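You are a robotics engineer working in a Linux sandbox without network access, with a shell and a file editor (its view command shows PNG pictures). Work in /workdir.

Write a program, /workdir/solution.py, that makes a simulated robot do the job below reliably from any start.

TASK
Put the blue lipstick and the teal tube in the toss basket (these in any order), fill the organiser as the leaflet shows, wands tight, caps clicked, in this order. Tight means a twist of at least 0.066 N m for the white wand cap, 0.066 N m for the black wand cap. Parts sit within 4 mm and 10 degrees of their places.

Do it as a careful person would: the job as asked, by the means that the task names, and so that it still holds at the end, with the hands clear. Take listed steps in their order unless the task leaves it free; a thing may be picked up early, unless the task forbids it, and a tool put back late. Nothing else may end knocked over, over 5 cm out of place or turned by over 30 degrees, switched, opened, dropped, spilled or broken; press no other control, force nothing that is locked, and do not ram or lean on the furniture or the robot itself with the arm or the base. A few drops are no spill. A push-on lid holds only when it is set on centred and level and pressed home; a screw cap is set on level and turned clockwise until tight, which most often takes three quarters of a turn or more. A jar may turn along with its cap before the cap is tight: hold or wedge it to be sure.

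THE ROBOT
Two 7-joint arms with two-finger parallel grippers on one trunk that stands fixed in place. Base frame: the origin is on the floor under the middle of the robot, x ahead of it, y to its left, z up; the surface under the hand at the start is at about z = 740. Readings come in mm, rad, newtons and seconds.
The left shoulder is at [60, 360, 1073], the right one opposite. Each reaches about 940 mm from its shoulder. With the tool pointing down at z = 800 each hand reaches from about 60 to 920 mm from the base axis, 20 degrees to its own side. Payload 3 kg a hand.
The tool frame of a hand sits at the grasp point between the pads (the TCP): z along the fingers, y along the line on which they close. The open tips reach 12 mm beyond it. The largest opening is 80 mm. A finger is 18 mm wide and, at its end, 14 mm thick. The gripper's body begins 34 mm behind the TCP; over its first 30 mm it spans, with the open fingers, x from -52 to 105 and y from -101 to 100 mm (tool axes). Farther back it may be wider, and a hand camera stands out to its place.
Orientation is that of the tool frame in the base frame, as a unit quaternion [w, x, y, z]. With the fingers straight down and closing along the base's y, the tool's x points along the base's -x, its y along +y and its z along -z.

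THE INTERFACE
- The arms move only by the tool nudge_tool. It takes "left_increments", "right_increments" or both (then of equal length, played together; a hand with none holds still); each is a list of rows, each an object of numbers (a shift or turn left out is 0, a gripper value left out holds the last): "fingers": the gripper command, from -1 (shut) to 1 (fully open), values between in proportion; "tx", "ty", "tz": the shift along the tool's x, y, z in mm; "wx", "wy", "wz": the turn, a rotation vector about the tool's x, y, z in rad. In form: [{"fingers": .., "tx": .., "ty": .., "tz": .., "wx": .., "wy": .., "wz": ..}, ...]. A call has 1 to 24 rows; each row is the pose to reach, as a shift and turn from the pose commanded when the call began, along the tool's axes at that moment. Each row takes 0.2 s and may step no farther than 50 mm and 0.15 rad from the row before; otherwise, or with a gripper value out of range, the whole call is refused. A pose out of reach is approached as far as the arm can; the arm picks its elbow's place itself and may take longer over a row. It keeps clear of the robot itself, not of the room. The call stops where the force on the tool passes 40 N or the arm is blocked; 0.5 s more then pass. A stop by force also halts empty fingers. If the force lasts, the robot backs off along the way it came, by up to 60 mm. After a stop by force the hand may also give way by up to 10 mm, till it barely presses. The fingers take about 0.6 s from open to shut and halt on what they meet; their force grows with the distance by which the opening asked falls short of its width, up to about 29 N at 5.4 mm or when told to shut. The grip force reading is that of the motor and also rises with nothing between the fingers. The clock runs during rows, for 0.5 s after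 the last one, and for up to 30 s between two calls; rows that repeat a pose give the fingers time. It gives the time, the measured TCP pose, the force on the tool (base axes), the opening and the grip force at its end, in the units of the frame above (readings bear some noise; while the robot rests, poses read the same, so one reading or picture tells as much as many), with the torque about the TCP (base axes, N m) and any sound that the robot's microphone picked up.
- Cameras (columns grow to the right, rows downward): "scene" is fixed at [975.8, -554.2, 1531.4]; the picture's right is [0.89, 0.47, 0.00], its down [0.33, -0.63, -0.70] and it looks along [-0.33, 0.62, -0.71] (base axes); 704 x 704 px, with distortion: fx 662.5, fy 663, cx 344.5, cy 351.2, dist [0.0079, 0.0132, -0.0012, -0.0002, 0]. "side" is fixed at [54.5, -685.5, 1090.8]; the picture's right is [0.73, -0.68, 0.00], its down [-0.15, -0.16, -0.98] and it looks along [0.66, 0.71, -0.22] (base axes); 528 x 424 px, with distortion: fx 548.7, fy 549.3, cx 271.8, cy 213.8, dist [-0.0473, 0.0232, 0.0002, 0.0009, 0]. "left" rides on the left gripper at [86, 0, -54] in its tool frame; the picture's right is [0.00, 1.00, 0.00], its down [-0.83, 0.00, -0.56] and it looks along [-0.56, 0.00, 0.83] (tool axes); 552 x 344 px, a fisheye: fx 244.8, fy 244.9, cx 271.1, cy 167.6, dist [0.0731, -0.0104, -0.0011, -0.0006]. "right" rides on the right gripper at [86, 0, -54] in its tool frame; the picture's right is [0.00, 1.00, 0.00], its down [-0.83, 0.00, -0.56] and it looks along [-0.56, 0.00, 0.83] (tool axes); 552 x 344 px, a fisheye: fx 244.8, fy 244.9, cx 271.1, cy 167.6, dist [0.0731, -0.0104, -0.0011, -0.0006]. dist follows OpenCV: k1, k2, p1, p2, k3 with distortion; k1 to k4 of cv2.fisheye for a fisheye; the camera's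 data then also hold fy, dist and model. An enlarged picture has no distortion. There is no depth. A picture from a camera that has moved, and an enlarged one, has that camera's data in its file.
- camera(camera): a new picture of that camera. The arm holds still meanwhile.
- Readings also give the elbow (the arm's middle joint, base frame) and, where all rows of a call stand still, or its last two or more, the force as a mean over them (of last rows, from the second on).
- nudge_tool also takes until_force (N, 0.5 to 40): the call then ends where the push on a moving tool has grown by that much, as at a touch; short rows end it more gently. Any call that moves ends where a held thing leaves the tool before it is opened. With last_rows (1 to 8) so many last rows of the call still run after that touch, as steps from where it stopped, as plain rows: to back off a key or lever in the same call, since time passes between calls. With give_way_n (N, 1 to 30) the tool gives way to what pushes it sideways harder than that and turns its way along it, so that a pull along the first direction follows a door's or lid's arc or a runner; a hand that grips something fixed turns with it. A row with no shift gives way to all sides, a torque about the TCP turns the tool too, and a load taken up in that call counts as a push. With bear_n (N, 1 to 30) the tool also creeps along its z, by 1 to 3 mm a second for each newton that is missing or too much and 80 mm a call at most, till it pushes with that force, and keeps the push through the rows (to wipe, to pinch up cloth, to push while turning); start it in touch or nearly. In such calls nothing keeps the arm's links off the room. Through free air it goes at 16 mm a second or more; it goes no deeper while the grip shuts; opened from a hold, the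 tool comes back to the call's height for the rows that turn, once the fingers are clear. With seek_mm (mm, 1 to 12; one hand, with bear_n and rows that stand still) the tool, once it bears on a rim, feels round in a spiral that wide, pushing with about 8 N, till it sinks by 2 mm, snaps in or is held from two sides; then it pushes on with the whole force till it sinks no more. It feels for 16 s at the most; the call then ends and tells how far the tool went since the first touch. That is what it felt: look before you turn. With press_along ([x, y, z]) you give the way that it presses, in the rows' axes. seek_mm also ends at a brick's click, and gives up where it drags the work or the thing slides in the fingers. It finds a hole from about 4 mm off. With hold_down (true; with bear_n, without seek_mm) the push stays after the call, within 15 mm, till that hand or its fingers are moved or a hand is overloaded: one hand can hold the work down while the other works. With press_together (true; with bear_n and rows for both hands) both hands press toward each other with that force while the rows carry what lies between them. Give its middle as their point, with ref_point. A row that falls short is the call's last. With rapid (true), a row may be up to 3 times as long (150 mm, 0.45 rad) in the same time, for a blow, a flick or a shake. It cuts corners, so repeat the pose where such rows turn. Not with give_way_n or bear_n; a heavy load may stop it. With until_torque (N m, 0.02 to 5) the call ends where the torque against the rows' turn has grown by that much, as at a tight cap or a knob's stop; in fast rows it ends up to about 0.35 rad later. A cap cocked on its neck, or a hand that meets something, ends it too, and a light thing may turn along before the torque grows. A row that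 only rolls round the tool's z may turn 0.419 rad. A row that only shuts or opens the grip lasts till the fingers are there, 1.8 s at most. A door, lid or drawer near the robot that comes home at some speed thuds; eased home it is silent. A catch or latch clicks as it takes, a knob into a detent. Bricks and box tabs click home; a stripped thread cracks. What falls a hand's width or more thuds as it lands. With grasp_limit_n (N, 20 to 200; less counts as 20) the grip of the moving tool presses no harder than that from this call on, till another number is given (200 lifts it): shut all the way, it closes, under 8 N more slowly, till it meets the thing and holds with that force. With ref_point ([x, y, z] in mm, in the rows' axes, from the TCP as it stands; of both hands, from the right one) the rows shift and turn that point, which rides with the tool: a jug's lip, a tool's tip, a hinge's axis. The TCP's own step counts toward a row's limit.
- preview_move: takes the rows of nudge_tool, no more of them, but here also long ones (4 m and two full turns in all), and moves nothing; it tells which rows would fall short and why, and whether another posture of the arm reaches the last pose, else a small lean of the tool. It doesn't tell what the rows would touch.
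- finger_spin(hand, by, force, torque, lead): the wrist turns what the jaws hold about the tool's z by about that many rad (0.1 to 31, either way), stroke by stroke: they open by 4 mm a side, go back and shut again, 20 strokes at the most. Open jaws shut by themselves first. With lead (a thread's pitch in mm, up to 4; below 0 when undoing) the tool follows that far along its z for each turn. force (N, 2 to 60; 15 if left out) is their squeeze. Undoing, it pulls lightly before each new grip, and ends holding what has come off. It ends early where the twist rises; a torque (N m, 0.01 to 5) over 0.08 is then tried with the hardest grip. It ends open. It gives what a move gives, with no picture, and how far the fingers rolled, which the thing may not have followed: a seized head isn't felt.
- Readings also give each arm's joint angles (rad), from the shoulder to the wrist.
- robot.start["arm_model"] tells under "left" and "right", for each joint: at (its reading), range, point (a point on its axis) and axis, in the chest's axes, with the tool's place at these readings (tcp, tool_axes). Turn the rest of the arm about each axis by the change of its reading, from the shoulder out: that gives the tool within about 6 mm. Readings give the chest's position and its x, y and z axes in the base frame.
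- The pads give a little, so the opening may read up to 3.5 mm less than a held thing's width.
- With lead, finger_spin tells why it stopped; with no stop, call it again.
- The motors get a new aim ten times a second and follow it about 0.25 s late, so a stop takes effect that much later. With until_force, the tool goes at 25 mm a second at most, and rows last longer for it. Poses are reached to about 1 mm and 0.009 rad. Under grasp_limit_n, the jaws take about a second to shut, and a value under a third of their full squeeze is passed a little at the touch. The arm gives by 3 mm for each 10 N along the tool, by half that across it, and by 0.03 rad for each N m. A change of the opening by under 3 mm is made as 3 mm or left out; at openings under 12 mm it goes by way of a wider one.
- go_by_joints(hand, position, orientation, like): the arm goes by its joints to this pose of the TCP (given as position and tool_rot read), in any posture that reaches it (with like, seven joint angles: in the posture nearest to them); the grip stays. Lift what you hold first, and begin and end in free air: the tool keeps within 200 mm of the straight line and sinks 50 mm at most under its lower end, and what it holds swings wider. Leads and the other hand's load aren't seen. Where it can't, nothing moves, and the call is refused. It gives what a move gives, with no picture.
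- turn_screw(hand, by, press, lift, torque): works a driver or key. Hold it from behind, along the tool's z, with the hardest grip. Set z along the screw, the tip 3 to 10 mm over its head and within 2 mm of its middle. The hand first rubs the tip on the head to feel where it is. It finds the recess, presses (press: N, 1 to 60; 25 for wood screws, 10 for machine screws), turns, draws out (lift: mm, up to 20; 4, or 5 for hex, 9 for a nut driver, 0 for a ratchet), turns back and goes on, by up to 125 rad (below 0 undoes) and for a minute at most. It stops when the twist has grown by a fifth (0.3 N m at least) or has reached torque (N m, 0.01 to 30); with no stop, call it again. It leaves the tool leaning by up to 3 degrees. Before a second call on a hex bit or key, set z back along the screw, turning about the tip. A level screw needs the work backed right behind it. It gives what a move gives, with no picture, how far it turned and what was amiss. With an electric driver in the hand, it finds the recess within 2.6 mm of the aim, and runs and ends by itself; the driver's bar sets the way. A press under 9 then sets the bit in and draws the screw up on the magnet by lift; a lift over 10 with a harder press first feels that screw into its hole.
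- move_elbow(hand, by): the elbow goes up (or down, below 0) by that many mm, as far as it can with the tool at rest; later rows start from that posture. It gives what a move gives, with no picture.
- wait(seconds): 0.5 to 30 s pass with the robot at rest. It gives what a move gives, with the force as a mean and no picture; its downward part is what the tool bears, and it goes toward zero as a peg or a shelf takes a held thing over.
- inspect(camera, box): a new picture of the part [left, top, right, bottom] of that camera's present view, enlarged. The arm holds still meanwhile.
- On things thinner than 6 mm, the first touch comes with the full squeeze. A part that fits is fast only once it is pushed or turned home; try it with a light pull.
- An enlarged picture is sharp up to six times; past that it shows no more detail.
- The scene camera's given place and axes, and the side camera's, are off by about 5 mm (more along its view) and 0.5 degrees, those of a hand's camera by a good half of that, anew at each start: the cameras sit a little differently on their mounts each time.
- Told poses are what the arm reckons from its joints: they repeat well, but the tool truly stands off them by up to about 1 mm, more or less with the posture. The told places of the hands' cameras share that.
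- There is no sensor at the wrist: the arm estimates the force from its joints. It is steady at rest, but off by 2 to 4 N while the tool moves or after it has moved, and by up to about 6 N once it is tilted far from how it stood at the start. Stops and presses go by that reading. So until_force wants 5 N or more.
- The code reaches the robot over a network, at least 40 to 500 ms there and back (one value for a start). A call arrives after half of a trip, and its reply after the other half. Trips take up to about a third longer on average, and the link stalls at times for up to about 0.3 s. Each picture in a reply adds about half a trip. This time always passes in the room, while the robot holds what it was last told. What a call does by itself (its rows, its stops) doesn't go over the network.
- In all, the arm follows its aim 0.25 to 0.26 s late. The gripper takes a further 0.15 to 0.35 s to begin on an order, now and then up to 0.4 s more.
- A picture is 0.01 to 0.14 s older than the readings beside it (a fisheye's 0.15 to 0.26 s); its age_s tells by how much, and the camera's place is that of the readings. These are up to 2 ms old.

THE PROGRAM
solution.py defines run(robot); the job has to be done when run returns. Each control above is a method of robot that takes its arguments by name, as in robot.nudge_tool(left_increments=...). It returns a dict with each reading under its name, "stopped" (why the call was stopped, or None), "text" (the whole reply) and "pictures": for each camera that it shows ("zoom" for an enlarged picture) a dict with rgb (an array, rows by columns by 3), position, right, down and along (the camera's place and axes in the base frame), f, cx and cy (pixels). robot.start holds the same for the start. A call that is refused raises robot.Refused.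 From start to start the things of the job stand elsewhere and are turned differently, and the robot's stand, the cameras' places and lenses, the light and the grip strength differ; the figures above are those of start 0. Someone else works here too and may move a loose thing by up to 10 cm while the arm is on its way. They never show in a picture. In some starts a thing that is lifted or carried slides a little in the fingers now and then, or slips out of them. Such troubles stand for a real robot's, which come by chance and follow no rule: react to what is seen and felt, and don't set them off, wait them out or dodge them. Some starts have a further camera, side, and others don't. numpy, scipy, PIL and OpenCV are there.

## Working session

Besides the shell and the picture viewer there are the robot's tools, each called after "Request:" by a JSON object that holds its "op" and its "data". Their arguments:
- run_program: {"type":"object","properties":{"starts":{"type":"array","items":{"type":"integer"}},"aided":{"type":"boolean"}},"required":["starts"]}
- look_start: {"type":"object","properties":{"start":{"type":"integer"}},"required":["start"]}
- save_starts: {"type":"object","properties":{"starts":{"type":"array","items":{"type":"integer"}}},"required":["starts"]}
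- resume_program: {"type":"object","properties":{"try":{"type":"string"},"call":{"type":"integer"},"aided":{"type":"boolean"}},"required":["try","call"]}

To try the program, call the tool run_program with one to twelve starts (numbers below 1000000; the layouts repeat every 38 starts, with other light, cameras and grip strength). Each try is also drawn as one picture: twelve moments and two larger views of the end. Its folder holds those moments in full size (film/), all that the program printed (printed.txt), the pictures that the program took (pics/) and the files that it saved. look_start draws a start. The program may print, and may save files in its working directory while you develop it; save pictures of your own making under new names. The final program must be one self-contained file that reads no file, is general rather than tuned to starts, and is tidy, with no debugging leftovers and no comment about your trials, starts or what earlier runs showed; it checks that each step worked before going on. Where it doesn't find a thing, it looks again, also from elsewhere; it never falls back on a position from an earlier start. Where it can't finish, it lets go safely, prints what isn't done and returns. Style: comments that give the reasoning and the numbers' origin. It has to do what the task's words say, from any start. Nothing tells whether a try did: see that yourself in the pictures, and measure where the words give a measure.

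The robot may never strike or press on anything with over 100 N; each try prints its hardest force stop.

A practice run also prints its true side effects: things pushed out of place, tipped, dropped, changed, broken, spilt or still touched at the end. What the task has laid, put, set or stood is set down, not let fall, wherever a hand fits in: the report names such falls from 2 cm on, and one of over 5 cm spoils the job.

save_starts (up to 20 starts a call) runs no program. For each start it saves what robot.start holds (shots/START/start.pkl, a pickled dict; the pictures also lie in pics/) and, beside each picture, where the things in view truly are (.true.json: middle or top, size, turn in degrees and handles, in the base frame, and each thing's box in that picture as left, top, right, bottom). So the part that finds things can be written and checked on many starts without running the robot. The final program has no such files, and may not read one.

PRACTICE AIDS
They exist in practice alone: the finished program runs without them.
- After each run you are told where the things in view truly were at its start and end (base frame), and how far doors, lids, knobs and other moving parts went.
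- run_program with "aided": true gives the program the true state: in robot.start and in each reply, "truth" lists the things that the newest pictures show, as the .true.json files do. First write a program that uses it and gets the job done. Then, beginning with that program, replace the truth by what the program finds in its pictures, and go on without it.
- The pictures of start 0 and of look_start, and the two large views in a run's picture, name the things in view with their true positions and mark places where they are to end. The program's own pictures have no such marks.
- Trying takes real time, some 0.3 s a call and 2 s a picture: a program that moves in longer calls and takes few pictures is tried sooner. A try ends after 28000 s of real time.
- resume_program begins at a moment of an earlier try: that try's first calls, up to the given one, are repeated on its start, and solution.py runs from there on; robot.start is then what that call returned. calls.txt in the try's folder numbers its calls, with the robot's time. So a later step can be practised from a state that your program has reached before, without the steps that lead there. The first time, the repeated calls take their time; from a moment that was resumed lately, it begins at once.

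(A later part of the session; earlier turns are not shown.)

```bash
cd /workdir && cat src/e*.py
```

```text
# ----------------------------------------------------------------------------- planning
# Where a thing is to go: the name of what takes it (None for the table), the place of its
# foot, its yaw (None if any will do), the height of its foot as it enters, and whether it lies.
Goal = namedtuple('Goal', 'base foot yaw entry lying', defaults=[False])
Plan = namedtuple('Plan', 'cost arm pose')
NO_PLAN = Plan(math.inf, None, None)
TILTS = (0, 5, 10, -10, 15, 20, -20, 25, -25, 30, -30, 35, -35, 40, -40, 47, -47)
HARD = 8                      # a plan that costs more than this is worth clearing the way for
EYE = np.array([86, 0, -54])  # the hand camera in tool axes
FOREARM = np.array([[(-70, -120, -200), (150, 120, 70)]])  # a box round the wrist and the forearm's end
RELEASE = 5                   # the fingers open this much wider than the thing to let it go
REGRIP = 8                    # and this much to come down on a wand between its neighbours
SEAT = 15.7                   # a wand's tip over its bottle's foot, when set on but not screwed
PULL = 46                     # the organiser may be moved by up to 50 mm
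SCREW_GRIP = 84               # high on the cap, so that only the fingers' slim ends pass its neighbours


def cheapest(plans):
    return min((NO_PLAN, *plans), key=lambda plan: plan.cost)


def opening(body, pose):
    """The gap that clears by 5 mm a side what of the thing passes between the fingers."""
    local = (body.skin - pose.position) @ turn(Z, pose.yaw)
    return 2 * abs(local[abs(local[:, 0]) < 16, 1]).max() + 10


def depths(pose, boxes):
    """The height of the lowest corner of each box (tool axes), counted from the TCP."""
    return np.minimum(boxes[:, 0] * pose.axes[2], boxes[:, 1] * pose.axes[2]).sum(1)


def clearances(pose, boxes, points):
    """The distance of each box from the points and from the table."""
    low = depths(pose, boxes) + pose.position[2]
    local = pose.axes.T @ (points[points[:, 2] > low.min() - 30] - pose.position).T
    lows, highs = np.ascontiguousarray(boxes.transpose(1, 2, 0))[..., None]  # x, y, z first, which is faster
    local = local.compress(((local > lows.min(1) - 30) & (local < highs.max(1) + 30)).all(0), 1)[:, None]
    out = np.maximum(lows - local, local - highs)
    distance = np.sqrt((np.maximum(out, 0) ** 2).sum(0)) + np.minimum(out.max(0), 0)
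    return np.minimum(distance.min(1, initial=30), low - TABLE)


class Room:
    """What is known of the table, and the choice of poses and ways on it."""

    def __init__(self, arms):
        self.arms = arms
        self.things = {}  # name: body, for all that is not in a hand
        self.bases = {}   # name: the name of what it stands in or on
        self.holes = {}   # wand: the goal that puts it back in the stand
        self.leaflet = None
        self.sheet = self.clutter = self.clear = np.zeros((0, 3))

    def update(self, body):
        """Notes a thing's new place; what stands in or on it goes along."""
        old, self.things[body.name] = self.things.get(body.name), body
        if self.bases.get(body.name) == 'stand':
            self.holes[body.name] = Goal('stand', body.foot, body.yaw, TABLE + self.things['stand'].height)
        for name in self.contents(body.name):
            self.update(wand_in(body, name) if body.name == 'stand' else
                        self.things[name].moved(body.foot - old.foot, turn(Z, body.yaw - old.yaw), old.foot))

    def renew(self, fit):
        """Takes a survey's word for a big thing only if it is new or has moved: close looks are truer."""
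        old = self.things.get(fit.body.name)
        if not old or np.linalg.norm(old.skin - fit.body.skin, axis=1).max() > 6:
            self.update(fit.body)

    def contents(self, name):
        return [part for part, base in self.bases.items() if base == name]

    def forget(self, name):
        self.things.pop(name, None)
        self.bases.pop(name, None)

    def without(self, *names):
        """A copy to plan in."""
        room = copy.copy(self)
        room.things = {body.name: body for body in self.others(*names)}
        return room

    def loose(self):
        """The names of the things that are on the bare table."""
        return [name for name in ORDER if name in self.things and name not in self.bases]

    def others(self, *names):
        return [body for body in self.things.values() if body.name not in names]

    def obstacles(self, *names):
        return np.vstack([self.sheet] + [body.skin for body in self.others(*names)])

    def goal(self, name, base):
        body = self.things[base]
        top = body.foot[2] + body.height
        if base == 'basket':
            return Goal(base, body.point((48 * TOSS.index(name) - 24, 0, 2)), None, top)
        if base == 'organiser':
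            return Goal(base, body.point((*CELLS[name], CELL_FLOOR)), body.yaw if KINDS[name].period else None, top)
        if name in WANDS:  # square to the row, so that the jaws later open between the rows
            return Goal(base, body.point(SEAT * Z), self.things['organiser'].yaw, top)
        case, sleeve, _ = body.kind.parts
        return Goal(base, body.point(case.z1 * Z), None, body.foot[2] + sleeve.z1)

    def cost(self, arm, pose, gap, points, watched):
        """Infinite if the pose is out of reach or the hand would touch something; else it grows
        as clearance and reach run short, or if the camera's sight of `watched` is blocked.
        The hand comes straight down, so only its lowest pose needs to be checked."""
        if not (arm.reaches(pose) and arm.reaches(pose.shifted(110 * Z))):
            return math.inf
        boxes = hand_boxes(gap)
        room = clearances(pose, boxes, points)
        fingers, rest = room[:6].min(), room[6:].min()
        if fingers < 0.5 or rest < 2.5 or clearances(arm.wrist(pose), FOREARM, points)[0] < 0:
            return math.inf
        sight = pose.position + pose.axes @ EYE + 35 * Z - watched
        along = np.clip((points - watched) @ sight / (sight @ sight), 0.1, 1)
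        blocked = np.linalg.norm(points - watched - along[:, None] * sight, axis=1).min(initial=6) < 6
        clutter = clearances(pose, boxes, self.clutter).min()  # its hull is too big, so it only counts against
        return (2 * math.exp(-fingers / 3) + 3 * math.exp(-rest / 6) + 2 * math.exp(-max(clutter, -10) / 10)
                + 1.8 * math.exp(-arm.leeway(pose) / 20) + blocked
                + abs(pose.tilt) / 100 + (arm.twist(pose) / 180) ** 4
                + 5 * sum(pose.apart(snag) < 70 for snag in arm.snags))

    def nearby(self, point, *names):
        points = self.obstacles(*names)
        return points[np.linalg.norm((points - point)[:, :2], axis=1) < 380]

    def best_pick(self, arm, body, held, limit):
        """A thing with flats is best taken on them, and a lying one straight across, but may be
        taken up to `limit` degrees askew. The tube is round enough to be taken from any side."""
        points, plans = self.nearby(body.foot, body.name), []
        grip = -held.foot @ held.axes[:, 2] * Z
        for t in np.arange(-360, 361, 4.5 if limit > 40 else 9):
            pose = holding(held, body.foot, body.yaw + t, body.lying)
            if body.lying:
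                skew = abs(wrap(bearing(pose.axes @ held.axes[:, 2]) - body.yaw))
                pose = pose.shifted(body.point(grip) - pose.position - pose.axes @ held.point(grip))
            else:
                skew = {0: 0, 90: abs(wrap(t, 90)), 180: min(abs(wrap(t - 90, 180)), 25)}[body.kind.period]
            if skew <= limit:
                cost = self.cost(arm, pose, opening(body, pose), points, body.point(0.6 * body.height * Z))
                plans.append(Plan(cost + min(1.5 * (skew / 15) ** 2, 1 + skew / 30), arm, pose))
        return cheapest(plans)

    def best_place(self, arm, held, goal):
        points, watched = self.nearby(goal.foot, held.name), np.r_[goal.foot[:2], goal.entry + 12]
        if goal.yaw is None:  # the steps include those square to the rows, between which the hand just fits
            yaws = self.things['organiser'].yaw % 10 + np.arange(-270, 270, 10)
        else:
            yaws = goal.yaw + np.arange(-360, 361, 90)
        poses = [holding(held, goal.foot, yaw, goal.lying) for yaw in yaws]
        if goal.lying:
            poses = [pose for pose in poses if abs(wrap(bearing(pose.axes @ held.axes[:, 2]) - goal.yaw)) < 45]
        return cheapest(Plan(self.cost(arm, pose, held.kind.width + RELEASE, points, watched), arm, pose) for pose in poses)

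    @staticmethod
    def ways_to_hold(body, goal):
        """As (cost, the thing in tool axes). A lying thing is righted by swinging the hand from one
        side of the vertical to the other; `ahead` keeps the fingertips off the table then."""
        if goal.lying:
            for share, side, tilt in itertools.product((0.5, 0.25, 0.75), (1, -1), range(-40, 41, 10)):
                part = max(body.kind.parts, key=lambda part: (part.z1 - part.z0) * part.foot[0])
                ahead = 4.5 + abs(tilt) / 10
                yield abs(share - 0.5), in_hand(body.name, part.z0 + share * (part.z1 - part.z0), 90 * side + tilt, ahead * side)
            return
        for rank, grip in enumerate(body.kind.grips):
            if body.lying:
                yield from ((0.3 * rank ** 2, in_hand(body.name, grip, tilt, 8)) for tilt in (43, 40, 50))
            else:
                for ahead, tilt in itertools.product((0, 7), TILTS):
                    if tilt >= -20 or goal.base in (None, 'basket'):  # else it hides its own foot and the hole
                        yield 0.3 * rank ** 2 + ahead / 7, in_hand(body.name, grip, tilt, ahead * tilt / 45)
        if body.name in WANDS.values() and not body.lying and not goal.base:
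            for tilt in range(0, 41, 2):  # by the neck, with the pads' lowest corner just over the shoulder
                yield 2.5, in_hand(body.name, 58.7 + 12 * math.cos(math.radians(tilt)) + 9 * math.sin(math.radians(tilt)), tilt)

    def best_grip(self, body, goal):
        """The pick that costs least together with the placing it leads to."""
        best = NO_PLAN
        for (cost, held), arm in itertools.product(sorted(self.ways_to_hold(body, goal), key=lambda w: w[0]), self.arms):
            if cost < best.cost:
                cost += self.best_place(arm, held, goal).cost
            if cost < best.cost:
                pick = self.best_pick(arm, body, held, 46 if goal.lying else 1 if body.lying else 25 if goal.base else 45)
                best = cheapest([best, pick._replace(cost=pick.cost + cost)])
        return best

    def route(self, name):
        """The next leg for a thing, as (goal, grip) with the cost of all legs. It goes by way of a
        resting place where one grip doesn't suit both ends, or one arm doesn't reach both. A thing
        that lies where it can't be righted is first laid elsewhere, with its head towards the robot."""
        body, goal = self.things[name], self.goal(name, BASES[name])
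        legs = [(goal, self.best_grip(body, goal))]
        if legs[0][1].cost > 3 and self.bases.get(name) != 'stand':
            rest = self.resting_place(name)
            first = self.best_grip(body, rest)
            second = self.best_grip(resting(name, rest.foot, rest.yaw or 0), goal)
            legs.append((rest, first._replace(cost=first.cost + second.cost + 1)))
        if body.lying and min(plan.cost for _, plan in legs) > 7:
            turned, first = self.aside(name)
            legs.append((turned, first._replace(cost=first.cost + 5)))
        return min(legs, key=lambda leg: leg[1].cost)

    def aside(self, name):
        """The leg that takes a thing to a free spot as it is, standing or lying."""
        body, spot = self.things[name], self.free_spot(name)
        goal = spot._replace(foot=spot.foot + (20, 0, GIRTH), yaw=180, lying=True) if body.lying else spot
        return goal, self.best_grip(body, goal)

    def best_stroke(self, cap, last):
        """Where to begin a clockwise sweep about a wand's axis, and its angle: half a turn if the
        hand is clear and in reach all the way, else a quarter. 10 degrees are kept to turn back.
        The jaws are open only at its ends, where they should not face a neighbour, since those
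        stand a mm off. The arm that came `last` is preferred."""
        points, best = self.nearby(cap.foot, cap.name, WANDS[cap.name]), (NO_PLAN, 0)
        for sweep, tilt, arm, yaw in itertools.product((180, 90), (0, 10, 20, 30, 40), self.arms,
                                                       cap.yaw + np.arange(-360, 361, 90)):
            held, cost = in_hand(cap.name, SCREW_GRIP, tilt), 0
            extra = 180 / sweep + (arm is not last) / 2 + abs(wrap(yaw - self.things['organiser'].yaw, 180)) / 90
            for t in range(-10, sweep + 1, 10):
                if cost < best[0].cost:
                    pose = holding(held, cap.foot, yaw - t)
                    gap = cap.kind.width + {0: REGRIP, sweep: RELEASE}.get(t, 0)
                    cost = max(cost, self.cost(arm, pose, gap, points, pose.position + 50 * Z) + extra)
            if cost < best[0].cost:
                best = Plan(cost, arm, holding(held, cap.foot, yaw)), sweep
        return best

    def best_hook(self):
        """How to drag the empty organiser towards the robot, as (plan, gap, shift). A finger dips
        8 mm into each of two cells, near the line of the pull so that it doesn't turn. A finger of
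        18 mm fits a cell of 21 at up to 10 degrees of tilt."""
        organiser, best = self.things['organiser'], (NO_PLAN, 0, None)
        points = self.nearby(organiser.foot, 'organiser')
        cells = [organiser.point((*cell, organiser.height - 4)) for cell in CELLS.values()]
        pairs = [(a, b) for a, b in itertools.combinations(cells, 2) if np.linalg.norm(b - a) < 50]
        for aside in (0, -30, 30):
            way = turn(Z, aside) @ -X
            if (organiser.moved(PULL * way).distance(points) < np.minimum(organiser.distance(points), 8)).any():
                continue
            for (a, b), arm, tilt, t in itertools.product(pairs, self.arms, (0, 5, 10), range(-270, 271, 180)):
                pose = Pose((a + b) / 2, bearing(b - a) + t, tilt)
                pose, gap = pose.shifted(-8 * pose.axes[:, 2]), np.linalg.norm(b - a) - 14
                cost = abs(aside) / 15 + tilt / 10 + abs(np.cross(way, pose.position - organiser.foot)[2]) / 30
                if cost < best[0].cost:
                    cost += max(self.cost(arm, pose.shifted(s * PULL * way), gap, points, pose.position) for s in (0, 0.5, 1))
                if cost < best[0].cost:
                    best = Plan(cost, arm, pose), gap, PULL * way
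        return best

    def rehearsal(self):
        """For each step: the name, the goal, and the room as it will be when its turn comes."""
        room = self.without()
        for name in ORDER:
            goal = room.goal(name, BASES[name])
            yield name, goal, room
            room.things[name] = resting(name, goal.foot, goal.yaw or 0)

    def organiser_is_awkward(self):
        """Whether, where it stands, some step would leave the hands little room or reach."""
        for name, goal, room in self.without(*LOOSE).rehearsal():
            placed = resting(name, goal.foot, goal.yaw or 0)
            costs = (cost + room.best_place(arm, held, goal).cost for cost, held in self.ways_to_hold(placed, goal) for arm in self.arms)
            if name not in TOSS and all(cost > 3 for cost in costs):
                return True
            if name in WANDS and room.best_stroke(placed, None)[0].cost > 5:
                return True
        return False

    def hemmed_in(self):
        """The things that will be much harder to take once the steps before them are done. Where
        it is hard, other loose things would be cleared away, now as well as later."""
        names = []
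        for name, goal, room in self.rehearsal():
            if name in self.loose() and (later := room.route(name)[1].cost) > 4:
                spare = [other for other in self.loose() if other != name and later > HARD]
                if spare:
                    later = room.without(*set(spare) & set(ORDER[ORDER.index(name):])).route(name)[1].cost
                spot, now = self.without(*spare).aside(name)
                if now.cost + room.best_grip(resting(name, spot.foot, 0), goal).cost + 2 < later:
                    names.append(name)
        return names

    def blockers(self, name, cost_of):
        """The fewest loose things without which a move on `name` is no longer hard, from the front.
        `cost_of` gives that move's cost in a room."""
        if cost_of(self) < HARD:
            return []
        names = [other for other in self.loose() if other != name]
        bearable = max(HARD, cost_of(self.without(*names)) + 2)
        for other in sorted(names, key=lambda n: -np.linalg.norm(self.things[n].foot - self.things[name].foot)):
            if cost_of(self.without(*set(names) - {other})) <= bearable:
                names.remove(other)
        return sorted(names, key=lambda n: self.things[n].foot[0])

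    def lookouts(self, body):
        """Poses, above everything, from which a hand camera sees the thing from close: the best
        first, and each from another side."""
        watched, points = body.middle, self.nearby(body.foot, body.name)
        arms = sorted(self.arms, key=lambda arm: np.linalg.norm(arm.shoulder - body.foot))
        poses = [Pose(watched, yaw, tilt) for yaw in range(-180, 181, 30) for tilt in (0, 20, 35)]
        poses = [pose.shifted(pose.axes[:, 2] * (TABLE + 150 - watched[2]) / pose.axes[2, 2]) for pose in poses]
        plans = [Plan(self.cost(arm, pose, 40, points, watched) + arms.index(arm), arm, pose) for arm in arms for pose in poses]
        while (best := cheapest(plans)).arm:
            yield best
            plans = [plan for plan in plans if abs(wrap(plan.pose.yaw - best.pose.yaw)) > 50]

    def free_spot(self, name):
        """A goal on the open table, within easy reach of both arms."""
        points = np.vstack([self.obstacles(name)[::4], self.clutter])
        spots = self.clear[::3]
        room = cKDTree(points[:, :2]).query(spots[:, :2])[0]
        reach = np.max([np.linalg.norm((spots - arm.shoulder)[:, :2], axis=1) for arm in self.arms], 0)
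        if not len(spots) or room.max() < 45:
            raise Trouble('there is no free spot on the table')
        return Goal(None, spots[np.argmax(np.minimum(room, 120) - 0.3 * reach)], None, TABLE)

    def resting_place(self, name):
        return self.holes[name] if name in WANDS else self.free_spot(name)

    def way(self, arm, goal):
        """Poses up, across and down: as low as passes all that is known by 20 mm and any small thing
        that has been moved unseen, and drawn back towards the shoulder if there is no room to turn
        the hand where it is."""
        boxes, start = hand_boxes(arm.gap), arm.pose
        if arm.held:
            boxes = np.vstack([boxes, [[arm.held.skin.min(0), arm.held.skin.max(0)]]])
        if start.at_height(0).apart(goal.at_height(0)) < 10:  # a mere correction
            over = goal.at_height(max(start.position[2], goal.position[2]))
            return start.towards(over) + over.towards(goal)
        points, best = self.obstacles(), (-math.inf, None)
        level = TABLE + 105 - min(depths(pose, boxes).min() for pose in (start, goal))
        for back, rise in sorted(itertools.product((0, 60, 140), range(0, 225, 25)), key=sum):
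            ends = [pose.at_height(max(pose.position[2], level + rise)) for pose in (start, goal)]
            drawn = [pose.shifted(back * unit((arm.shoulder - pose.position) * (1, 1, 0))) for pose in ends]
            corners = [ends[0], *drawn, ends[1]] if back else ends
            across = [pose for a, b in zip(corners, corners[1:]) for pose in a.towards(b, 20, 10)]
            room = min(20, 3 * (arm.STRETCH + 10 - max(map(arm.stretch, across))))
            for pose in across:
                if room > best[0]:
                    room = min(room, clearances(pose, boxes, points).min(),
                               max(8, clearances(pose, boxes, self.clutter).min()))
            if room > best[0]:
                best = room, [start, *corners, goal]
            if room >= 20:
                break
        if best[0] < 3:
            raise Trouble('there is no clear way for the hand')
        # The arm cuts corners, so each is held for one more row.
        return [pose for a, b in zip(best[1], best[1][1:]) for pose in a.towards(b) + [b]]
```

```bash
cd /workdir && head -c 29000 src/f*.py
```

```text
# ----------------------------------------------------------------------------- the job
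# Where the hands look from, as (x, y, yaw) at 260 over the table. Between them they see every
# part of the table from several sides, and past the hand's own fingers.
SURVEY = {'left': ((470, 130, 0), (700, 130, 0), (750, 330, -90), (750, 330, 90), (700, 440, 0), (470, 440, 0)),
          'right': ((470, -270, 0), (700, -270, 0), (750, -150, -90), (750, -150, 90), (700, -30, 0), (470, -30, 0))}
TOUCH = 6    # N: the lightest touch that stands out of the force reading's noise
HIGH = 125   # a foot this far over the table passes over the filled organiser (111)
PITCH = 2.4  # of the wands' thread
PLAY = 18    # a bottle can turn this far in its cell, either way
# Where a thing catches on a rim it is tried beside that place, in steps about as wide as its
# play: farther along the camera's sight, since a picture tells that direction least well.
PROBES = ((0, 0), (0.9, 0), (-0.9, 0), (0.45, 0.8), (-0.45, -0.8), (0.45, -0.8), (-0.45, 0.8),
          (1.8, 0), (-1.8, 0), (0, 1.6), (0, -1.6), (2.7, 0), (-2.7, 0))


class Job:
    def __init__(self, robot):
        self.failures = Trouble, robot.Refused
        self.arms = [Arm(robot, hand) for hand in HANDS]
        self.active = self.arms[0]
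        self.room = Room(self.arms)
        self.things = self.room.things
        self.unsure = True     # the table has to be looked over before the next step
        self.surveys = 0
        self.dragged = False
        self.seat = None       # the goal at which the held thing rests already
        self.doubted = set()   # the things whose place once didn't show from above it
        self.turned = dict.fromkeys(WANDS, 0.0)
        self.fastened = set()  # the wands that are tight and the caps that have clicked
        self.done = []

    # ------------------------------------------------------------------------- moving
    def park(self, arm):
        if arm.pose.apart(arm.home) > 20:
            arm.follow(self.room.way(arm, arm.home))

    def travel(self, arm, pose):
        """One arm works at a time, while the other waits at its home. An arm that has wound up is
        unwound first; with a load, only when it is about to run into its limits (2.86 rad)."""
        for other in self.arms:
            if other is not arm:
                self.park(other)
        self.active = arm
        if arm.winding() > (2.3 if arm.held else 1.3) and arm.pose.apart(pose) > 100:
            self.park(arm)
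            arm.unwind()
        arm.follow(self.room.way(arm, pose))

    # ------------------------------------------------------------------------- finding
    def survey(self):
        """Pictures of the whole table, for each arm. Each survey is taken from other places."""
        shift = np.array(((0, 0), (-50, 55), (-25, -55))[self.surveys % 3])
        self.surveys += 1
        views = []
        for arm in self.arms:
            arm.set_gap(80)
            taken = []
            for *place, yaw in SURVEY[arm.hand]:
                self.travel(arm, Pose(np.r_[place + shift, TABLE + 260], yaw, 0))
                taken.append(arm.look())
            arm.white = np.median([view.picture['rgb'][60:220:4, 100:450:4] for view in taken], (0, 1, 2))  # mostly table
            views.append([View(view.picture, view.tool, arm.white, arm.mount) for view in taken])
        return views

    def calibrate(self, arm, organiser):
        """Two low pictures at opposite yaws, and two high ones from either side."""
        line = (organiser.foot - arm.shoulder) * (1, 1, 0)
        over = organiser.foot - unit(line) * max(10, np.linalg.norm(line) - 730)
        views, spread = [], (60, 70, 80)[self.surveys % 3]
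        for yaw, aside, height in ((-spread, 0, 200), (0, -spread, 260), (0, spread, 260), (spread, 0, 200)):
            self.travel(arm, Pose(over + aside * np.cross(Z, unit(line)) + height * Z, bearing(line) + yaw, 0))
            views.append(arm.zoom(organiser.skin, 8))
        arm.mount, organiser = calibrate(views, organiser)
        return facing_front(views, organiser)

    def look_around(self):
        """Finds all things anew. The first survey also calibrates the cameras."""
        surveys = self.survey()
        views, room = sum(surveys, []), self.room
        if 'organiser' not in self.things:
            _, organiser = find_big(views, 'organiser', 'marble', 1)[0]
            for arm, taken in reversed(list(zip(self.arms, surveys))):
                organiser = self.calibrate(arm, organiser)
                for view in taken:
                    view.remount(arm.mount)
            room.update(organiser)
            room.leaflet = find_leaflet(views)
            room.sheet = leaflet_points(*room.leaflet)
            room.bases.update(dict.fromkeys(WANDS, 'stand'))
        for name, colour in (('organiser', 'marble'), ('basket', 'grey')):
            contents = [self.things[part] for part in room.contents(name)]
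            room.renew(fit_big(views, name, colour, self.things.get(name), contents))
        if room.bases.get('black wand cap') == 'stand':  # the stand is told by this cap, which leaves it last
            room.renew(find_stand(views, self.things['organiser'].foot, self.things.get('stand')))
        self.find_loose(views)

    def find_loose(self, views):
        """Finds anew all that is on the bare table: standing, or else lying."""
        room = self.room
        names = [name for name in ORDER if name not in room.bases]
        for name in names:
            room.forget(name)
        places = open_places(views, room.others(), room.leaflet)
        for name, (score, body) in find_standing(views, [name for name in names if name not in WANDS], places).items():
            fit = fit_resting(nearest(views, body.foot), body, room.others(), 4, spin=180)
            if score > 0.15:
                room.update(fit.body)
        for name in names:
            if name not in self.things:
                places = open_places(views, room.others(), room.leaflet)
                fits = [fit_resting(nearest(views, body.middle), body, room.others(), 5, spin=16)
                        for score, body in find_lying(views, name, places)[:4] if score > 0.1]
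                if fits:
                    room.update(max(fits, key=lambda fit: fit.quality * looks_like(views, fit.body)).body)
        room.clutter, room.clear = find_clutter(views, room.others(), room.leaflet)

    def examine(self, view, name, reach, spin=4):
        """Fits a resting thing in a close picture, and notes its place. A thing in a cell keeps
        the yaw that the jaws gave it, which is truer than what shows of it there."""
        old, others = self.things[name], self.room.others(name) + [arm.load() for arm in self.arms if arm.held]
        if len(visible_edges(view, old, others)[0]) < 0.4 * len(old.edges(view.eye)[0]):
            raise Hidden(f'the {name} is hidden')
        spin *= self.room.bases.get(name) != 'organiser'
        body, quality, _ = fit_resting([view], old, others, reach, spin, head_start=0.1 * (spin < 45))
        shift, needed = body.middle - old.middle, 0.2 if name == 'organiser' else 0.35  # its thin lines blur sooner
        if quality < needed or np.linalg.norm(shift) > 1.5 * reach + 1:
            raise Trouble(f'the {name} is not seen where it was')
        # Seen at a slope under 1, a mm of error in height makes more than a mm along the sight.
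        sight = old.middle - view.eye
        along = unit(sight * (1, 1, 0))
        trust = min(1, (sight[2] / (sight @ along)) ** 2)
        self.room.update(body.moved((trust - 1) * (shift @ along) * along))
        return self.things[name]

    def locate(self, name, reach, spin=180):
        """Goes to look at the thing, from up to three sides."""
        for _, arm, pose in itertools.islice(self.room.lookouts(self.things[name]), 3):
            self.travel(arm, pose)
            with contextlib.suppress(Trouble):
                return self.examine(arm.zoom(self.things[name].skin, 30), name, reach, spin)
        raise Trouble(f'the {name} is not seen where it was')

    def examine_load(self, arm, view):
        load = arm.load()
        fit = fit_held(view, load, self.room.others(), arm.pose.position)
        if fit.quality < 0.25:
            raise Trouble(f'the {load.name} is not seen in the hand')
        arm.hold(fit.body)

    # ------------------------------------------------------------------------- taking
    def approach(self, name, plan, gap):
        """Hovers over a planned pose, and returns it as corrected by a last close look."""
        (_, arm, pose), body = plan, self.things[name]
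        arm.set_gap(gap)
        self.travel(arm, pose.at_height(body.skin[:, 2].max() + 25))
        with contextlib.suppress(Hidden):
            self.examine(arm.zoom(body.skin, 15), name, 4)
        seen = self.things[name]
        spin = wrap(seen.yaw - body.yaw)
        return Pose(seen.foot + turn(Z, spin) @ (pose.position - body.foot), pose.yaw + spin, pose.tilt)

    def grip(self, name, plan, gap=None, force=200):
        """Comes straight down on the thing by touch, shuts the jaws on it with at most that force,
        and tells whether they are on its flats."""
        arm = plan.arm
        if not arm:
            raise Trouble(f'no hand can get at the {name}')
        gap = gap or opening(self.things[name], plan.pose)
        pose = self.approach(name, plan, gap)
        arm.go(pose.at_height(arm.pose.position[2] - 2))
        arm.go(pose, step=5, until_force=TOUCH + 2)
        arm.set_gap(0, grasp_limit_n=force)
        arm.settle()
        if not 3 < arm.gap < gap - 4:
            raise Trouble(f'the jaws shut to {arm.gap:.0f} mm on the {name}')
        square = arm.grasp(self.things[name])
        self.seat = self.room.goal(name, BASES[name]) if self.room.bases.get(name) == BASES[name] else None
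        self.room.forget(name)
        return square

    def move(self, name, leg):
        """Carries the thing over the leg that the function `leg` plans for it."""
        self.locate(name, 8)
        goal, plan = leg(name)
        square = self.grip(name, plan, force=20 if name == 'teal tube' else 200)  # the tube is soft
        arm = plan.arm
        arm.rise_to(arm.pose.position[2] + (55 if name in WANDS else 20))  # gently off the table, or out of the stand
        self.put(arm, goal if square or goal.base in (None, 'basket') else self.room.resting_place(name))

    def clear_way(self, name, cost_of):
        for blocker in self.room.blockers(name, cost_of):
            self.move(blocker, self.room.aside)

    def drag_organiser(self):
        plan, gap, shift = self.room.best_hook()
        arm, pose = plan.arm, self.approach('organiser', plan, gap)
        for offset in PROBES:
            arm.go(pose.shifted(turn(Z, pose.yaw) @ (*offset, 14)))
            arm.slide((pose.position[2] - arm.pose.position[2]) * Z, 1.5, until_force=TOUCH)
            if arm.pose.position[2] < pose.position[2] + 3:
                break
        else:
            raise Trouble('the fingers do not go into the cells')
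        self.dragged, start = True, arm.pose.position
        arm.slide(shift, 3)
        self.room.update(self.things['organiser'].moved((arm.pose.position - start) * (1, 1, 0)))
        arm.slide(-1.5 * unit(shift), 1)  # off the cells' walls
        arm.rise_to(pose.position[2] + 40)
        self.locate('organiser', 8, spin=12)

    # ------------------------------------------------------------------------- putting
    def over(self, arm, goal, yaw, height):
        """Brings the held thing over the goal as it is to rest, with its foot at that height."""
        pose = holding(arm.held, goal.foot, yaw if goal.yaw is None else yaw + wrap(goal.yaw - yaw, 90), goal.lying)
        # High up, a tilted hand keeps back along its fingers, so that its camera sees the goal.
        back = pose.axes[:, 2] / pose.axes[2, 2] if pose.tilt > 0 and height >= TABLE + HIGH else Z
        self.travel(arm, pose.shifted((height - goal.foot[2]) * back))

    def aim(self, arm, base, reach):
        """Looks at the held thing and at what takes it in one picture, and tells whether that was
        seen. A bottle or a lipstick that doesn't show is taken to be in the middle of its cell."""
        view = arm.zoom(np.vstack([arm.load().skin, self.things[base].skin]), 10 + 2 * reach)
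        self.examine_load(arm, view)
        with contextlib.suppress(Trouble):
            self.examine(view, base, reach)
            return True
        if base in CELLS:
            with contextlib.suppress(Trouble):
                self.examine(view, 'organiser', reach, spin=0)
                self.room.update(resting(base, self.room.goal(base, 'organiser').foot, self.things[base].yaw))
                return True
        return False

    def lower(self, arm, goal, offset):
        """Steers the held thing's foot down the goal's line, in short steps while it enters, and
        stops at a touch. Returns how far above the goal that was. Each step takes out half of
        the sideways error, as the arm's own scatter makes up the other half."""
        target, free = goal.foot + turn(Z, arm.pose.yaw) @ (*offset, 0), arm.force
        for step in range(20):
            left = target - arm.load().foot
            above = arm.load().foot[2] - goal.entry
            if goal.base in (None, 'basket') or above < -5:
                arm.slide((left[2] - 8) * Z, 3, until_force=TOUCH)
                break
            reply = arm.slide(np.r_[left[:2] * (0.5 if step else 1), -max(2.5, above / 3)], 1.5, until_force=TOUCH)
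            if reply['stopped'] or arm.force - free > TOUCH:  # a short call can end before its stop acts
                break
        return arm.load().foot[2] - goal.foot[2]

    def put(self, arm, goal):
        name, base = arm.held.name, self.things.get(goal.base)
        pose = self.room.best_place(arm, arm.held, goal).pose
        if not pose:
            raise Trouble(f'the hand has no room to put the {name}')
        hover = 9 + (base.foot[2] + base.height if base else goal.foot[2] + 20)
        if goal.base not in (None, 'stand'):
            self.over(arm, goal, pose.yaw, TABLE + HIGH)
            # If a new survey has vouched for the place since it was missed, touch will have to do.
            if not self.aim(arm, goal.base, 8) and name not in self.doubted:
                self.doubted.add(name)
                raise Trouble(f'the {goal.base} is not seen where it was')
            if goal.base != 'basket':
                self.over(arm, self.room.goal(name, goal.base), pose.yaw, hover)
                self.aim(arm, goal.base, 3)
            goal = self.room.goal(name, goal.base)
        self.over(arm, goal, pose.yaw, hover)
        arm.clicked = False
        for offset in PROBES:
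            above = self.lower(arm, goal, offset)
            if base and above < -6:
                raise Trouble(f'the {name} meets nothing at its place')
            if above < (8 if base else 25):  # every rim is 20 or more above its floor
                break
            arm.rise_to(arm.pose.position[2] + max(3, goal.entry + 6 - arm.load().foot[2]))
        else:
            raise Trouble(f'the {name} stays {above:.0f} mm above its place')
        self.seat = goal
        if name in CAPS and base:
            self.click(arm)
        self.release(arm, goal)

    def release(self, arm, goal):
        """Lets go, draws the fingers straight up, and checks in a picture that the thing stays."""
        load, arm.held = arm.load(), None
        body = self.things[load.name] = resting(load.name, (*load.foot[:2], goal.foot[2]), load.yaw, goal.lying)
        if goal.base:
            self.room.bases[load.name] = goal.base
        arm.set_gap(arm.gap + 1 + RELEASE)
        arm.rise_to(body.skin[:, 2].max() + 28)
        if goal.base != 'basket':
            with contextlib.suppress(Trouble):
                return self.examine(arm.zoom(body.skin, 15), load.name, 3)
        self.check(load.name)

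    def check(self, name):
        """Makes sure that the thing is where it is believed to be, and forgets it if not."""
        try:
            if self.room.bases.get(name) != 'basket':
                return self.locate(name, 3)
            basket = self.things['basket']
            for _, arm, pose in itertools.islice(self.room.lookouts(basket), 3):
                self.travel(arm, pose)
                if area_in_basket(arm.zoom(basket.skin), name, basket) > 30:  # a tenth of the lipstick's end
                    return
            raise Trouble(f'the {name} is not seen in the basket')
        except Trouble:
            self.room.forget(name)
            raise

    # ------------------------------------------------------------------------- fastening
    def click(self, arm):
        """Presses a cap home. Its catch takes under 24 N; 40 N would stop the arm."""
        for force in (20, 28):
            if not arm.clicked:
                arm.slide(-14 * Z, 1.5, until_force=force)
        if not arm.clicked:
            raise Trouble(f'the {arm.held.name} did not click')
        self.fastened.add(arm.held.name)

    def press(self, name):
        """For a cap that came to sit on its lipstick without a click."""
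        plan = self.room.best_grip(self.things[name], self.room.goal(name, CAPS[name]))
        self.grip(name, plan)
        plan.arm.clicked = False
        self.click(plan.arm)
        self.release(plan.arm, self.seat)

    def stroke(self, arm, sweep):
        """Turns the held cap clockwise by up to `sweep`, and tells whether it came tight: then the
        bottle turns along until its cell stops it, and is turned back square afterwards.
        The twist read is off by up to 0.2 N m, so 0.3 is asked for, twice at the same angle. At
        about 0.4 the square cap pries the jaws apart instead, a mm for every 5 degrees."""
        start, foot, gap, wall = arm.pose, arm.load().foot, arm.gap, -math.inf

        def turned():
            return start.yaw - arm.pose.yaw

        def roll(to, **options):
            angles = np.linspace(turned(), to, int(abs(to - turned()) / 3) + 3)
            poses = [holding(arm.held, foot - PITCH * angle / 360 * Z, start.yaw - angle) for angle in angles]
            return arm.relative(poses[0], poses[1:], **options)['stopped']

        arm.slide(-0.7 * Z, 1)  # a light push, so that the thread takes
        for _ in range(30):
            end = max(sweep, wall + 6)
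            if turned() > end - 2:
                break
            stopped = roll(min(turned() + 20, end), until_torque=0.3)
            pried = max(arm.gap - gap, 0)
            met = turned() - 5 * pried
            if pried > 1 or stopped and abs(met - wall) < 2.5:
                roll(met - PLAY)
                return True
            if stopped and met > wall:
                wall = met
                roll(wall - 8)
        return False

    def tighten(self, name):
        """The thread takes a turn and a half. A stop long before that is tried with a new grip."""
        stops = 0
        while self.turned[name] < 1100:
            plan, sweep = self.room.best_stroke(self.things[name], self.active)
            self.grip(name, plan, KINDS[name].width + REGRIP, force=20)
            arm, yaw = plan.arm, plan.arm.pose.yaw
            stops = stops + 1 if self.stroke(arm, sweep) else 0
            self.turned[name] += max(yaw - arm.pose.yaw, 20)
            self.release(arm, self.seat._replace(foot=self.seat.foot - PITCH * min(self.turned[name] / 360, 1.5) * Z))
            if stops > (self.turned[name] < 450):
                return self.fastened.add(name)
        raise Trouble(f'the {name} turns without coming tight')

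    # ------------------------------------------------------------------------- the whole
    def prepare(self):
        """Drags the organiser nearer, once, if the hands could hardly work where it stands, and
        sets aside what they could hardly get at later."""
        if not self.dragged and self.room.organiser_is_awkward():
            self.clear_way('organiser', lambda room: room.best_hook()[0].cost)
            if self.room.best_hook()[0].arm:
                self.drag_organiser()
        for name in self.room.hemmed_in():
            self.clear_way(name, lambda room: room.aside(name)[1].cost)
            self.move(name, self.room.aside)

    def bring(self, name):
        for _ in range(4):
            if name not in self.things:
                raise Trouble(f'the {name} is not found')
            if self.room.bases.get(name) == BASES[name]:
                break
            self.clear_way(name, lambda room: room.route(name)[1].cost)
            self.move(name, self.room.route)
        else:
            raise Trouble(f'the {name} does not get to its place')
        if name in WANDS and name not in self.fastened:
            self.tighten(name)
        if name in CAPS and name not in self.fastened:
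            self.press(name)

    def clear_hand(self):
        """Leaves the hand empty and above everything. A thing that has reached its place stays
        there, since it may be fast already; any other is set down."""
        arm = self.active
        with contextlib.suppress(Trouble):  # it may turn out here that the hand is empty
            arm.settle()
        if not arm.held:
            arm.set_gap(max(arm.gap + RELEASE, 24))
            return arm.rise_to(TABLE + 200)
        if self.seat:
            return self.release(arm, self.seat)
        arm.rise_to(TABLE + 200)
        self.put(arm, self.room.resting_place(arm.held.name))

    def recover(self, name=None):
        """After a mishap: a thing that is gone may have fallen into its place; else all is sought anew."""
        hand = self.active.pose.position
        self.clear_hand()
        if name and name not in self.things and BASES[name] in self.things:
            place = self.room.goal(name, BASES[name])
            if np.linalg.norm((hand - place.foot)[:2]) < 90:
                self.things[name], self.room.bases[name] = resting(name, place.foot, place.yaw or 0), place.base
                with contextlib.suppress(Trouble):
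                    return self.check(name)
        self.look_around()

    def persist(self, step, *name):
        """Tries a step up to six times, and tells whether it worked."""
        for _ in range(6):
            try:
                if self.unsure:
                    self.recover(*name)
                self.unsure = False
                step(*name)
                return True
            except self.failures as trouble:
                print(f'Looking again: {trouble}.')
                if isinstance(trouble, Blocked):
                    self.active.snags.append(self.active.pose)
                self.unsure = True
        return False

    def work(self):
        """The steps have an order, so the first that can't be done ends the work."""
        self.persist(self.prepare)
        for name in ORDER:
            if not self.persist(self.bring, name):
                break
            self.done.append(name)

    def withdraw(self):
        """Leaves both hands empty and at home. What can't be put anywhere else is set down
        straight below the hand, by touch."""
        arm = self.active
        with contextlib.suppress(*self.failures):
            self.clear_hand()
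        with contextlib.suppress(*self.failures):
            if arm.held:
                arm.slide((TABLE - 10 - arm.load().foot[2]) * Z, 10, until_force=TOUCH)
                arm.held = None
                self.clear_hand()
            for arm in self.arms:
                self.park(arm)


def run(robot):
    job = Job(robot)
    try:
        job.work()
    finally:
        job.withdraw()
        missing = [name for name in ORDER if name not in job.done]
        print(f"Not done: {', '.join(missing)}." if missing else 'All is in its place.')
```

```bash
cd /workdir && tail -c +29001 src/f*.py; cat src/z_dev.py src/z_drop.txt
```

```text
# ============================================================ development tail (not in the final program)
import pickle,time,traceback,os,random
EXTRA=[]
np.set_printoptions(precision=1,suppress=True,linewidth=200)
def log(*a): print(*a,file=open('log.txt','a'))
TN={'gold cap':'gold lipstick cap','black cap':'black lipstick cap','red cap':'red lipstick cap','gold lipstick':'gold satin lipstick','black lipstick':'black satin lipstick','red lipstick':'red satin lipstick','green lipstick':'green satin lipstick','organiser':'marble organiser','basket':'toss basket'}
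class Spy:
    def __init__(s,r): s.r=r; s.start=r.start; s.Refused=r.Refused; s.n=0; s.T={t['name']:t for t in r.start.get('truth',[])}; s.clock=0; s.hook=None; s.inh=None; s.drop=None; s.drops=[]; s.rnd=random.Random(int(r.start['left_position'][0]*1000+r.start['pictures']['left']['rgb'].sum()))
    def __getattr__(s,k):
        def call(**a):
            if s.hook: s.hook()
            r=None
            if k=='nudge_tool' and s.drop:
                key=[x for x in a if 'incr' in x][0]; rows=a[key]; arm=s.job.arms[key[0]=='r']
                if arm.held and 'fingers' not in rows[0] and not s.job.seat and arm.load().foot[2]>765:
                    at=[i for i in range(len(rows)) if s.rnd.random()<s.drop(arm.held.name)][:1]
                    if at:
                        i=at[0]; rows=[dict(x) for x in (rows+rows[-1:]*3)[:min(24,i+4)]]; rows[max(0,i-1)]['fingers']=(arm.gap+6)/40-1
                        s.r.nudge_tool(**{key:rows}); r=s.r.nudge_tool(**{key:[{'fingers':-1},{},{}]}); r['stopped']='the held thing left the tool'; s.drops.append(arm.held.name)
                        log('  DROP #%d'%s.n,arm.held.name,'row',i,'of',len(a[key]),'from foot',arm.load().foot,'to hand',r[arm.hand+'_position'])
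            r=r or getattr(s.r,k)(**a); s.n+=1; s.clock=r.get('clock',s.clock)
            ex=[l for l in r['text'].split('\n') if l.startswith(('heard','stopped')) or 'short' in l]
            if k=='nudge_tool':
                h='left' if 'left_increments' in a else 'right'; rows=a[h+'_increments']; o={x:y for x,y in a.items() if 'incr' not in x}
                log('      #%d %s %d rows'%(s.n,h[0],len(rows)),o or '','f=%.2f'%rows[0]['fingers'] if 'fingers' in rows[0] else '',r[h+'_position'],'y%.0f'%(bearing(Rotation.from_quat(np.roll(r[h+'_tool_rot'],-1)).as_matrix()[:,1])-90),'F',r[h+'_ft_force'],'M',r[h+'_moment'][2],'gap',r[h+'_finger_gap'],'J %.1f %.1f %.1f %.1f e%d'%(*np.array(r[h+'_joint angles'])[[0,2,4,6]],r[h+'_elbow'][2]),[e[:70] for e in ex] or '')
            elif k=='go_by_joints': log('  unwind #%d'%s.n,a['hand'],r[a['hand']+'_joint angles'],ex)
            elif ex: log('      #%d'%s.n,k,ex)
            for t in r.get('truth',[]):
                o=s.T.get(t['name']); c=lambda t:np.array(t.get('centre') or t['top'])
                if o and (np.linalg.norm(c(o)-c(t))>3 or abs(o.get('tilt',0)-t.get('tilt',0))>3) and not any(a.held and TN.get(a.held.name,a.held.name)==t['name'] for a in s.job.arms):
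                    log('   !! #%d moved'%s.n,t['name'],c(o),'->',c(t),'tilt',t.get('tilt'),'yaw',t['yaw'])
                s.T[t['name']]=t
                for A in s.job.arms:
                    if A.held and TN.get(A.held.name,A.held.name)==t['name'] and A.hand+'_position' in r:
                        R=Rotation.from_quat(np.roll(r[A.hand+'_tool_rot'],-1)).as_matrix(); p=(c(t)-r[A.hand+'_position'])@R
                        if s.inh and s.inh[0]==t['name'] and np.linalg.norm(p-s.inh[1])>2:
                            log('   ~~ #%d slid'%s.n,t['name'],(p-s.inh[1])@A.held.axes,'tilt',t.get('tilt'),'expected %.0f'%np.degrees(np.arccos(np.clip((R@A.held.axes)[2,2],-1,1))),'foot z %.0f'%(r[A.hand+'_position']+R@A.held.foot)[2],'held %.0fs'%(s.clock-s.inh[2])); s.inh=t['name'],p,s.inh[2]
                        elif not s.inh or s.inh[0]!=t['name']: s.inh=t['name'],p,s.clock
            if not any(A.held for A in s.job.arms): s.inh=None
            return r
        return call
    def vs(s,b):
        t=s.T.get(TN.get(b.name,b.name))
        if not t: return ''
        c=np.array(t.get('centre') or t['top']); m=b.point(b.height/2*Z) if 'centre' in t else b.foot
        s.err=np.abs(m-c).max()
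        return 'err %s dyaw %.0f ttilt %s'%(m-c,wrap(b.yaw-t['yaw'],b.kind.period or 1e-9),t.get('tilt'))
_run=run
def run(robot):
    spy=Spy(robot); kept=[]
    def keep(tag,view,bodies,others):
        p=dict(view.picture); p['rgb']=cv2.imencode('.jpg',p['rgb'],[1,97])[1]
        kept.append(dict(tag=tag,n=spy.n,pic=p,tool=view.tool,white=view.white,eye=view.eye,axes=view.axes,bodies=[(b.name,b.foot,b.axes) for b in bodies],others=[(b.name,b.foot,b.axes) for b in others],T=dict(spy.T)))
    def wrap_(cls,name,before=None,after=None):
        f=getattr(cls,name); static=isinstance(cls.__dict__[name],staticmethod)
        def g(*a,**k):
            if before: before(*a,**k)
            r=f(*a,**k)
            if after: after(r,*a,**k)
            return r
        setattr(cls,name,staticmethod(g) if static else g)
    G=globals(); fe=G['fit_resting']; last=[]
    def fit_edges_(views,body,others,*a,**k):
        f=fe(views,body,others,*a,**k); last.append((body,f)); return f
    G['fit_resting']=fit_edges_
    fh=G['fit_held']
    def fit_held_(view,load,*a):
        f=fh(view,load,*a); last.append((load,f)); return f
    G['fit_held']=fit_held_
    def tried(name):
        f=getattr(Job,name)
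        def g(job,*a,**k):
            last.clear(); view=[x for x in a if isinstance(x,View)][0]
            try: return f(job,*a,**k)
            finally:
                for b,x in last: log('    #%d'%spy.n,name,b.name,'q %.2f'%x.quality,'shift',x.body.foot-b.foot,spy.vs(x.body),'like %.2f'%looks_like([view],x.body) if x.body.kind.bands else '')
                if last: keep(name,view,[last[0][0]]+[x.body for b,x in last],job.room.others())
        setattr(Job,name,g)
    tried('examine'); tried('examine_load')
    P=lambda p:'%s %s yaw %.0f tilt %.0f cost %.1f'%(p.arm.hand,p.pose.position,p.pose.yaw,p.pose.tilt,p.cost) if p.arm else 'none'
    wrap_(Job,'__init__',lambda j,r:setattr(spy,'job',j))
    wrap_(Job,'bring',lambda j,n:log('== #%d t=%.0f'%(spy.n,spy.clock),n))
    wrap_(Job,'grip',lambda j,n,p,*a,**k:log('  grip',n,P(p)),lambda r,j,n,p,*a,**k:log('  gripped',r,p.arm.gap))
    wrap_(Job,'put',lambda j,arm,g:log('  put to',g.base,g.foot))
    wrap_(Job,'drag_organiser',lambda j:log('  drag',j.things['organiser'].foot),lambda r,j:log('  dragged',j.things['organiser'].foot,spy.vs(j.things['organiser'])))
    wrap_(Room,'renew',lambda room,f:log('  renew',f.body.name,'q %.2f'%f.quality,spy.vs(f.body)))
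    wrap_(Job,'lower',after=lambda r,j,arm,goal,off:log('  lower',off,'above %.1f'%r,'tip off',(arm.load().foot-goal.foot)[:2],'yaw %.0f tilt %.0f'%arm.pose[1:],spy.vs(arm.load())))
    wrap_(Job,'stroke',after=lambda r,j,arm,sw:log('  stroke done',r,'yaw %.0f'%arm.pose.yaw,'tip z %.1f'%arm.load().foot[2]))
    ab=G['area_in_basket']; G['area_in_basket']=lambda *a:(lambda r:(log('  basket area',a[1],r),r)[1])(ab(*a))
    def saveviews(r,j):
        if j.surveys>1:
            for v in sum(r,[]): keep('survey%d'%j.surveys,v,[],j.room.others())
    wrap_(Job,'survey',after=saveviews)
    wrap_(Job,'calibrate',after=lambda r,j,arm,o:log('  mount',arm.hand,arm.mount,spy.vs(r)))
    wrap_(Job,'find_loose',after=lambda r,j,v:log('  found',j.room.leaflet[0],'missing',[n for n in ORDER if n not in j.things],[(n,b.lying,spy.vs(b)) for n,b in j.things.items() if spy.vs(b) and (b.lying or spy.err>4)]))
    wrap_(Trouble,'__init__',lambda t,m:log('  TROUBLE #%d'%spy.n,m)) if '__init__' in Trouble.__dict__ else setattr(Trouble,'__init__',lambda t,m:log('  TROUBLE #%d'%spy.n,m))
    t0=time.time()
    for f in EXTRA: f(spy,keep)
    try: _run(spy)
    except Exception as e: log(traceback.format_exc()); print('EXC',repr(e)[:200])
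    j=spy.job; print('done %d/15'%len(j.done),'calls',spy.n,'real %.0f cpu %.0f'%(time.time()-t0,time.process_time())); log('END done',len(j.done),spy.n,spy.clock)
    log('FINAL',[(n,t.get('centre'),t['yaw'],t.get('tilt')) for n,t in spy.T.items()])
    pickle.dump(kept,open('kept.pkl','wb'))
def _collect(spy,keep):
    state={'force':False}
    spy.drop=lambda name:0.06 if state['force'] else 0.016
    def gather(job,name):
        room=job.room; spy.wait(seconds=3)
        views=sum(job.survey(),[])
        t=spy.T[TN.get(name,name)]; c=np.array(t['centre']); log('  FELL',name,t,'organiser-local',room.things['organiser'].local(c))
        room.forget(name)
        if c[2]<730 or not 300<c[0]<1000: return
        fake=Body(name,c-KINDS[name].parts[-1].z1/2*Z); box=c+np.array(list(itertools.product((-50,50),(-50,50),(-15,25))))
        for _,arm,pose in itertools.islice(room.lookouts(fake),4):
            job.travel(arm,pose); keep('close '+name,arm.zoom(box,10),[],room.others())
        if name in CAPS or 'green' in name:
            pts=room.nearby(c,name); P=[Plan(room.cost(arm,p,80,pts,c),arm,p) for arm in room.arms for yaw in range(-180,181,30) for p in [Pose(c,yaw,30)] for p in [p.shifted(p.axes[:,2]*70/p.axes[2,2])]]
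            for _ in range(5):
                b=cheapest(P)
                if not b.arm: break
                P=[p for p in P if abs(wrap(p.pose.yaw-b.pose.yaw))>50]
                job.travel(b.arm,b.pose); keep('low '+name,b.arm.zoom(c+(box-c)*.7,10),[],room.others())
        room.things[name]=Body(name,(*c[:2],c[2]-KINDS[name].parts[-1].z1+12)); room.bases[name]='floor'
    def work(job):
        job.persist(job.prepare); room=job.room
        for name in ORDER:
            base=BASES[name]; state['force']=False; n=len(spy.drops)
            try:
                if room.bases.get(name)=='floor': continue
                if base in CELLS and room.bases.get(base)!='organiser':
                    state['force']=True; g=room.goal(base,'organiser'); old=room.things.get(base); room.things[base]=resting(base,g.foot,g.yaw or 0); job.doubted.add(name)
                    try: job.move(name,room.route)
                    finally:
                        if old: room.things[base]=old
                else:
                    job.clear_way(name,lambda r:r.route(name)[1].cost)
                    for _ in range(3):
                        if room.bases.get(name)!=base: job.move(name,room.route)
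            except (*job.failures,KeyError) as e:
                log('  SKIP',name,e)
                with contextlib.suppress(*job.failures):
                    spy.drop,d=None,spy.drop
                    try: job.clear_hand()
                    finally: spy.drop=d
                    if len(spy.drops)>n: gather(job,spy.drops[-1])
    prep=Job.prepare
    def prepare(job):
        spy.drop,d=None,spy.drop
        try: prep(job)
        finally: spy.drop=d
    Job.work=work; Job.prepare=prepare
EXTRA.append(_collect)
```

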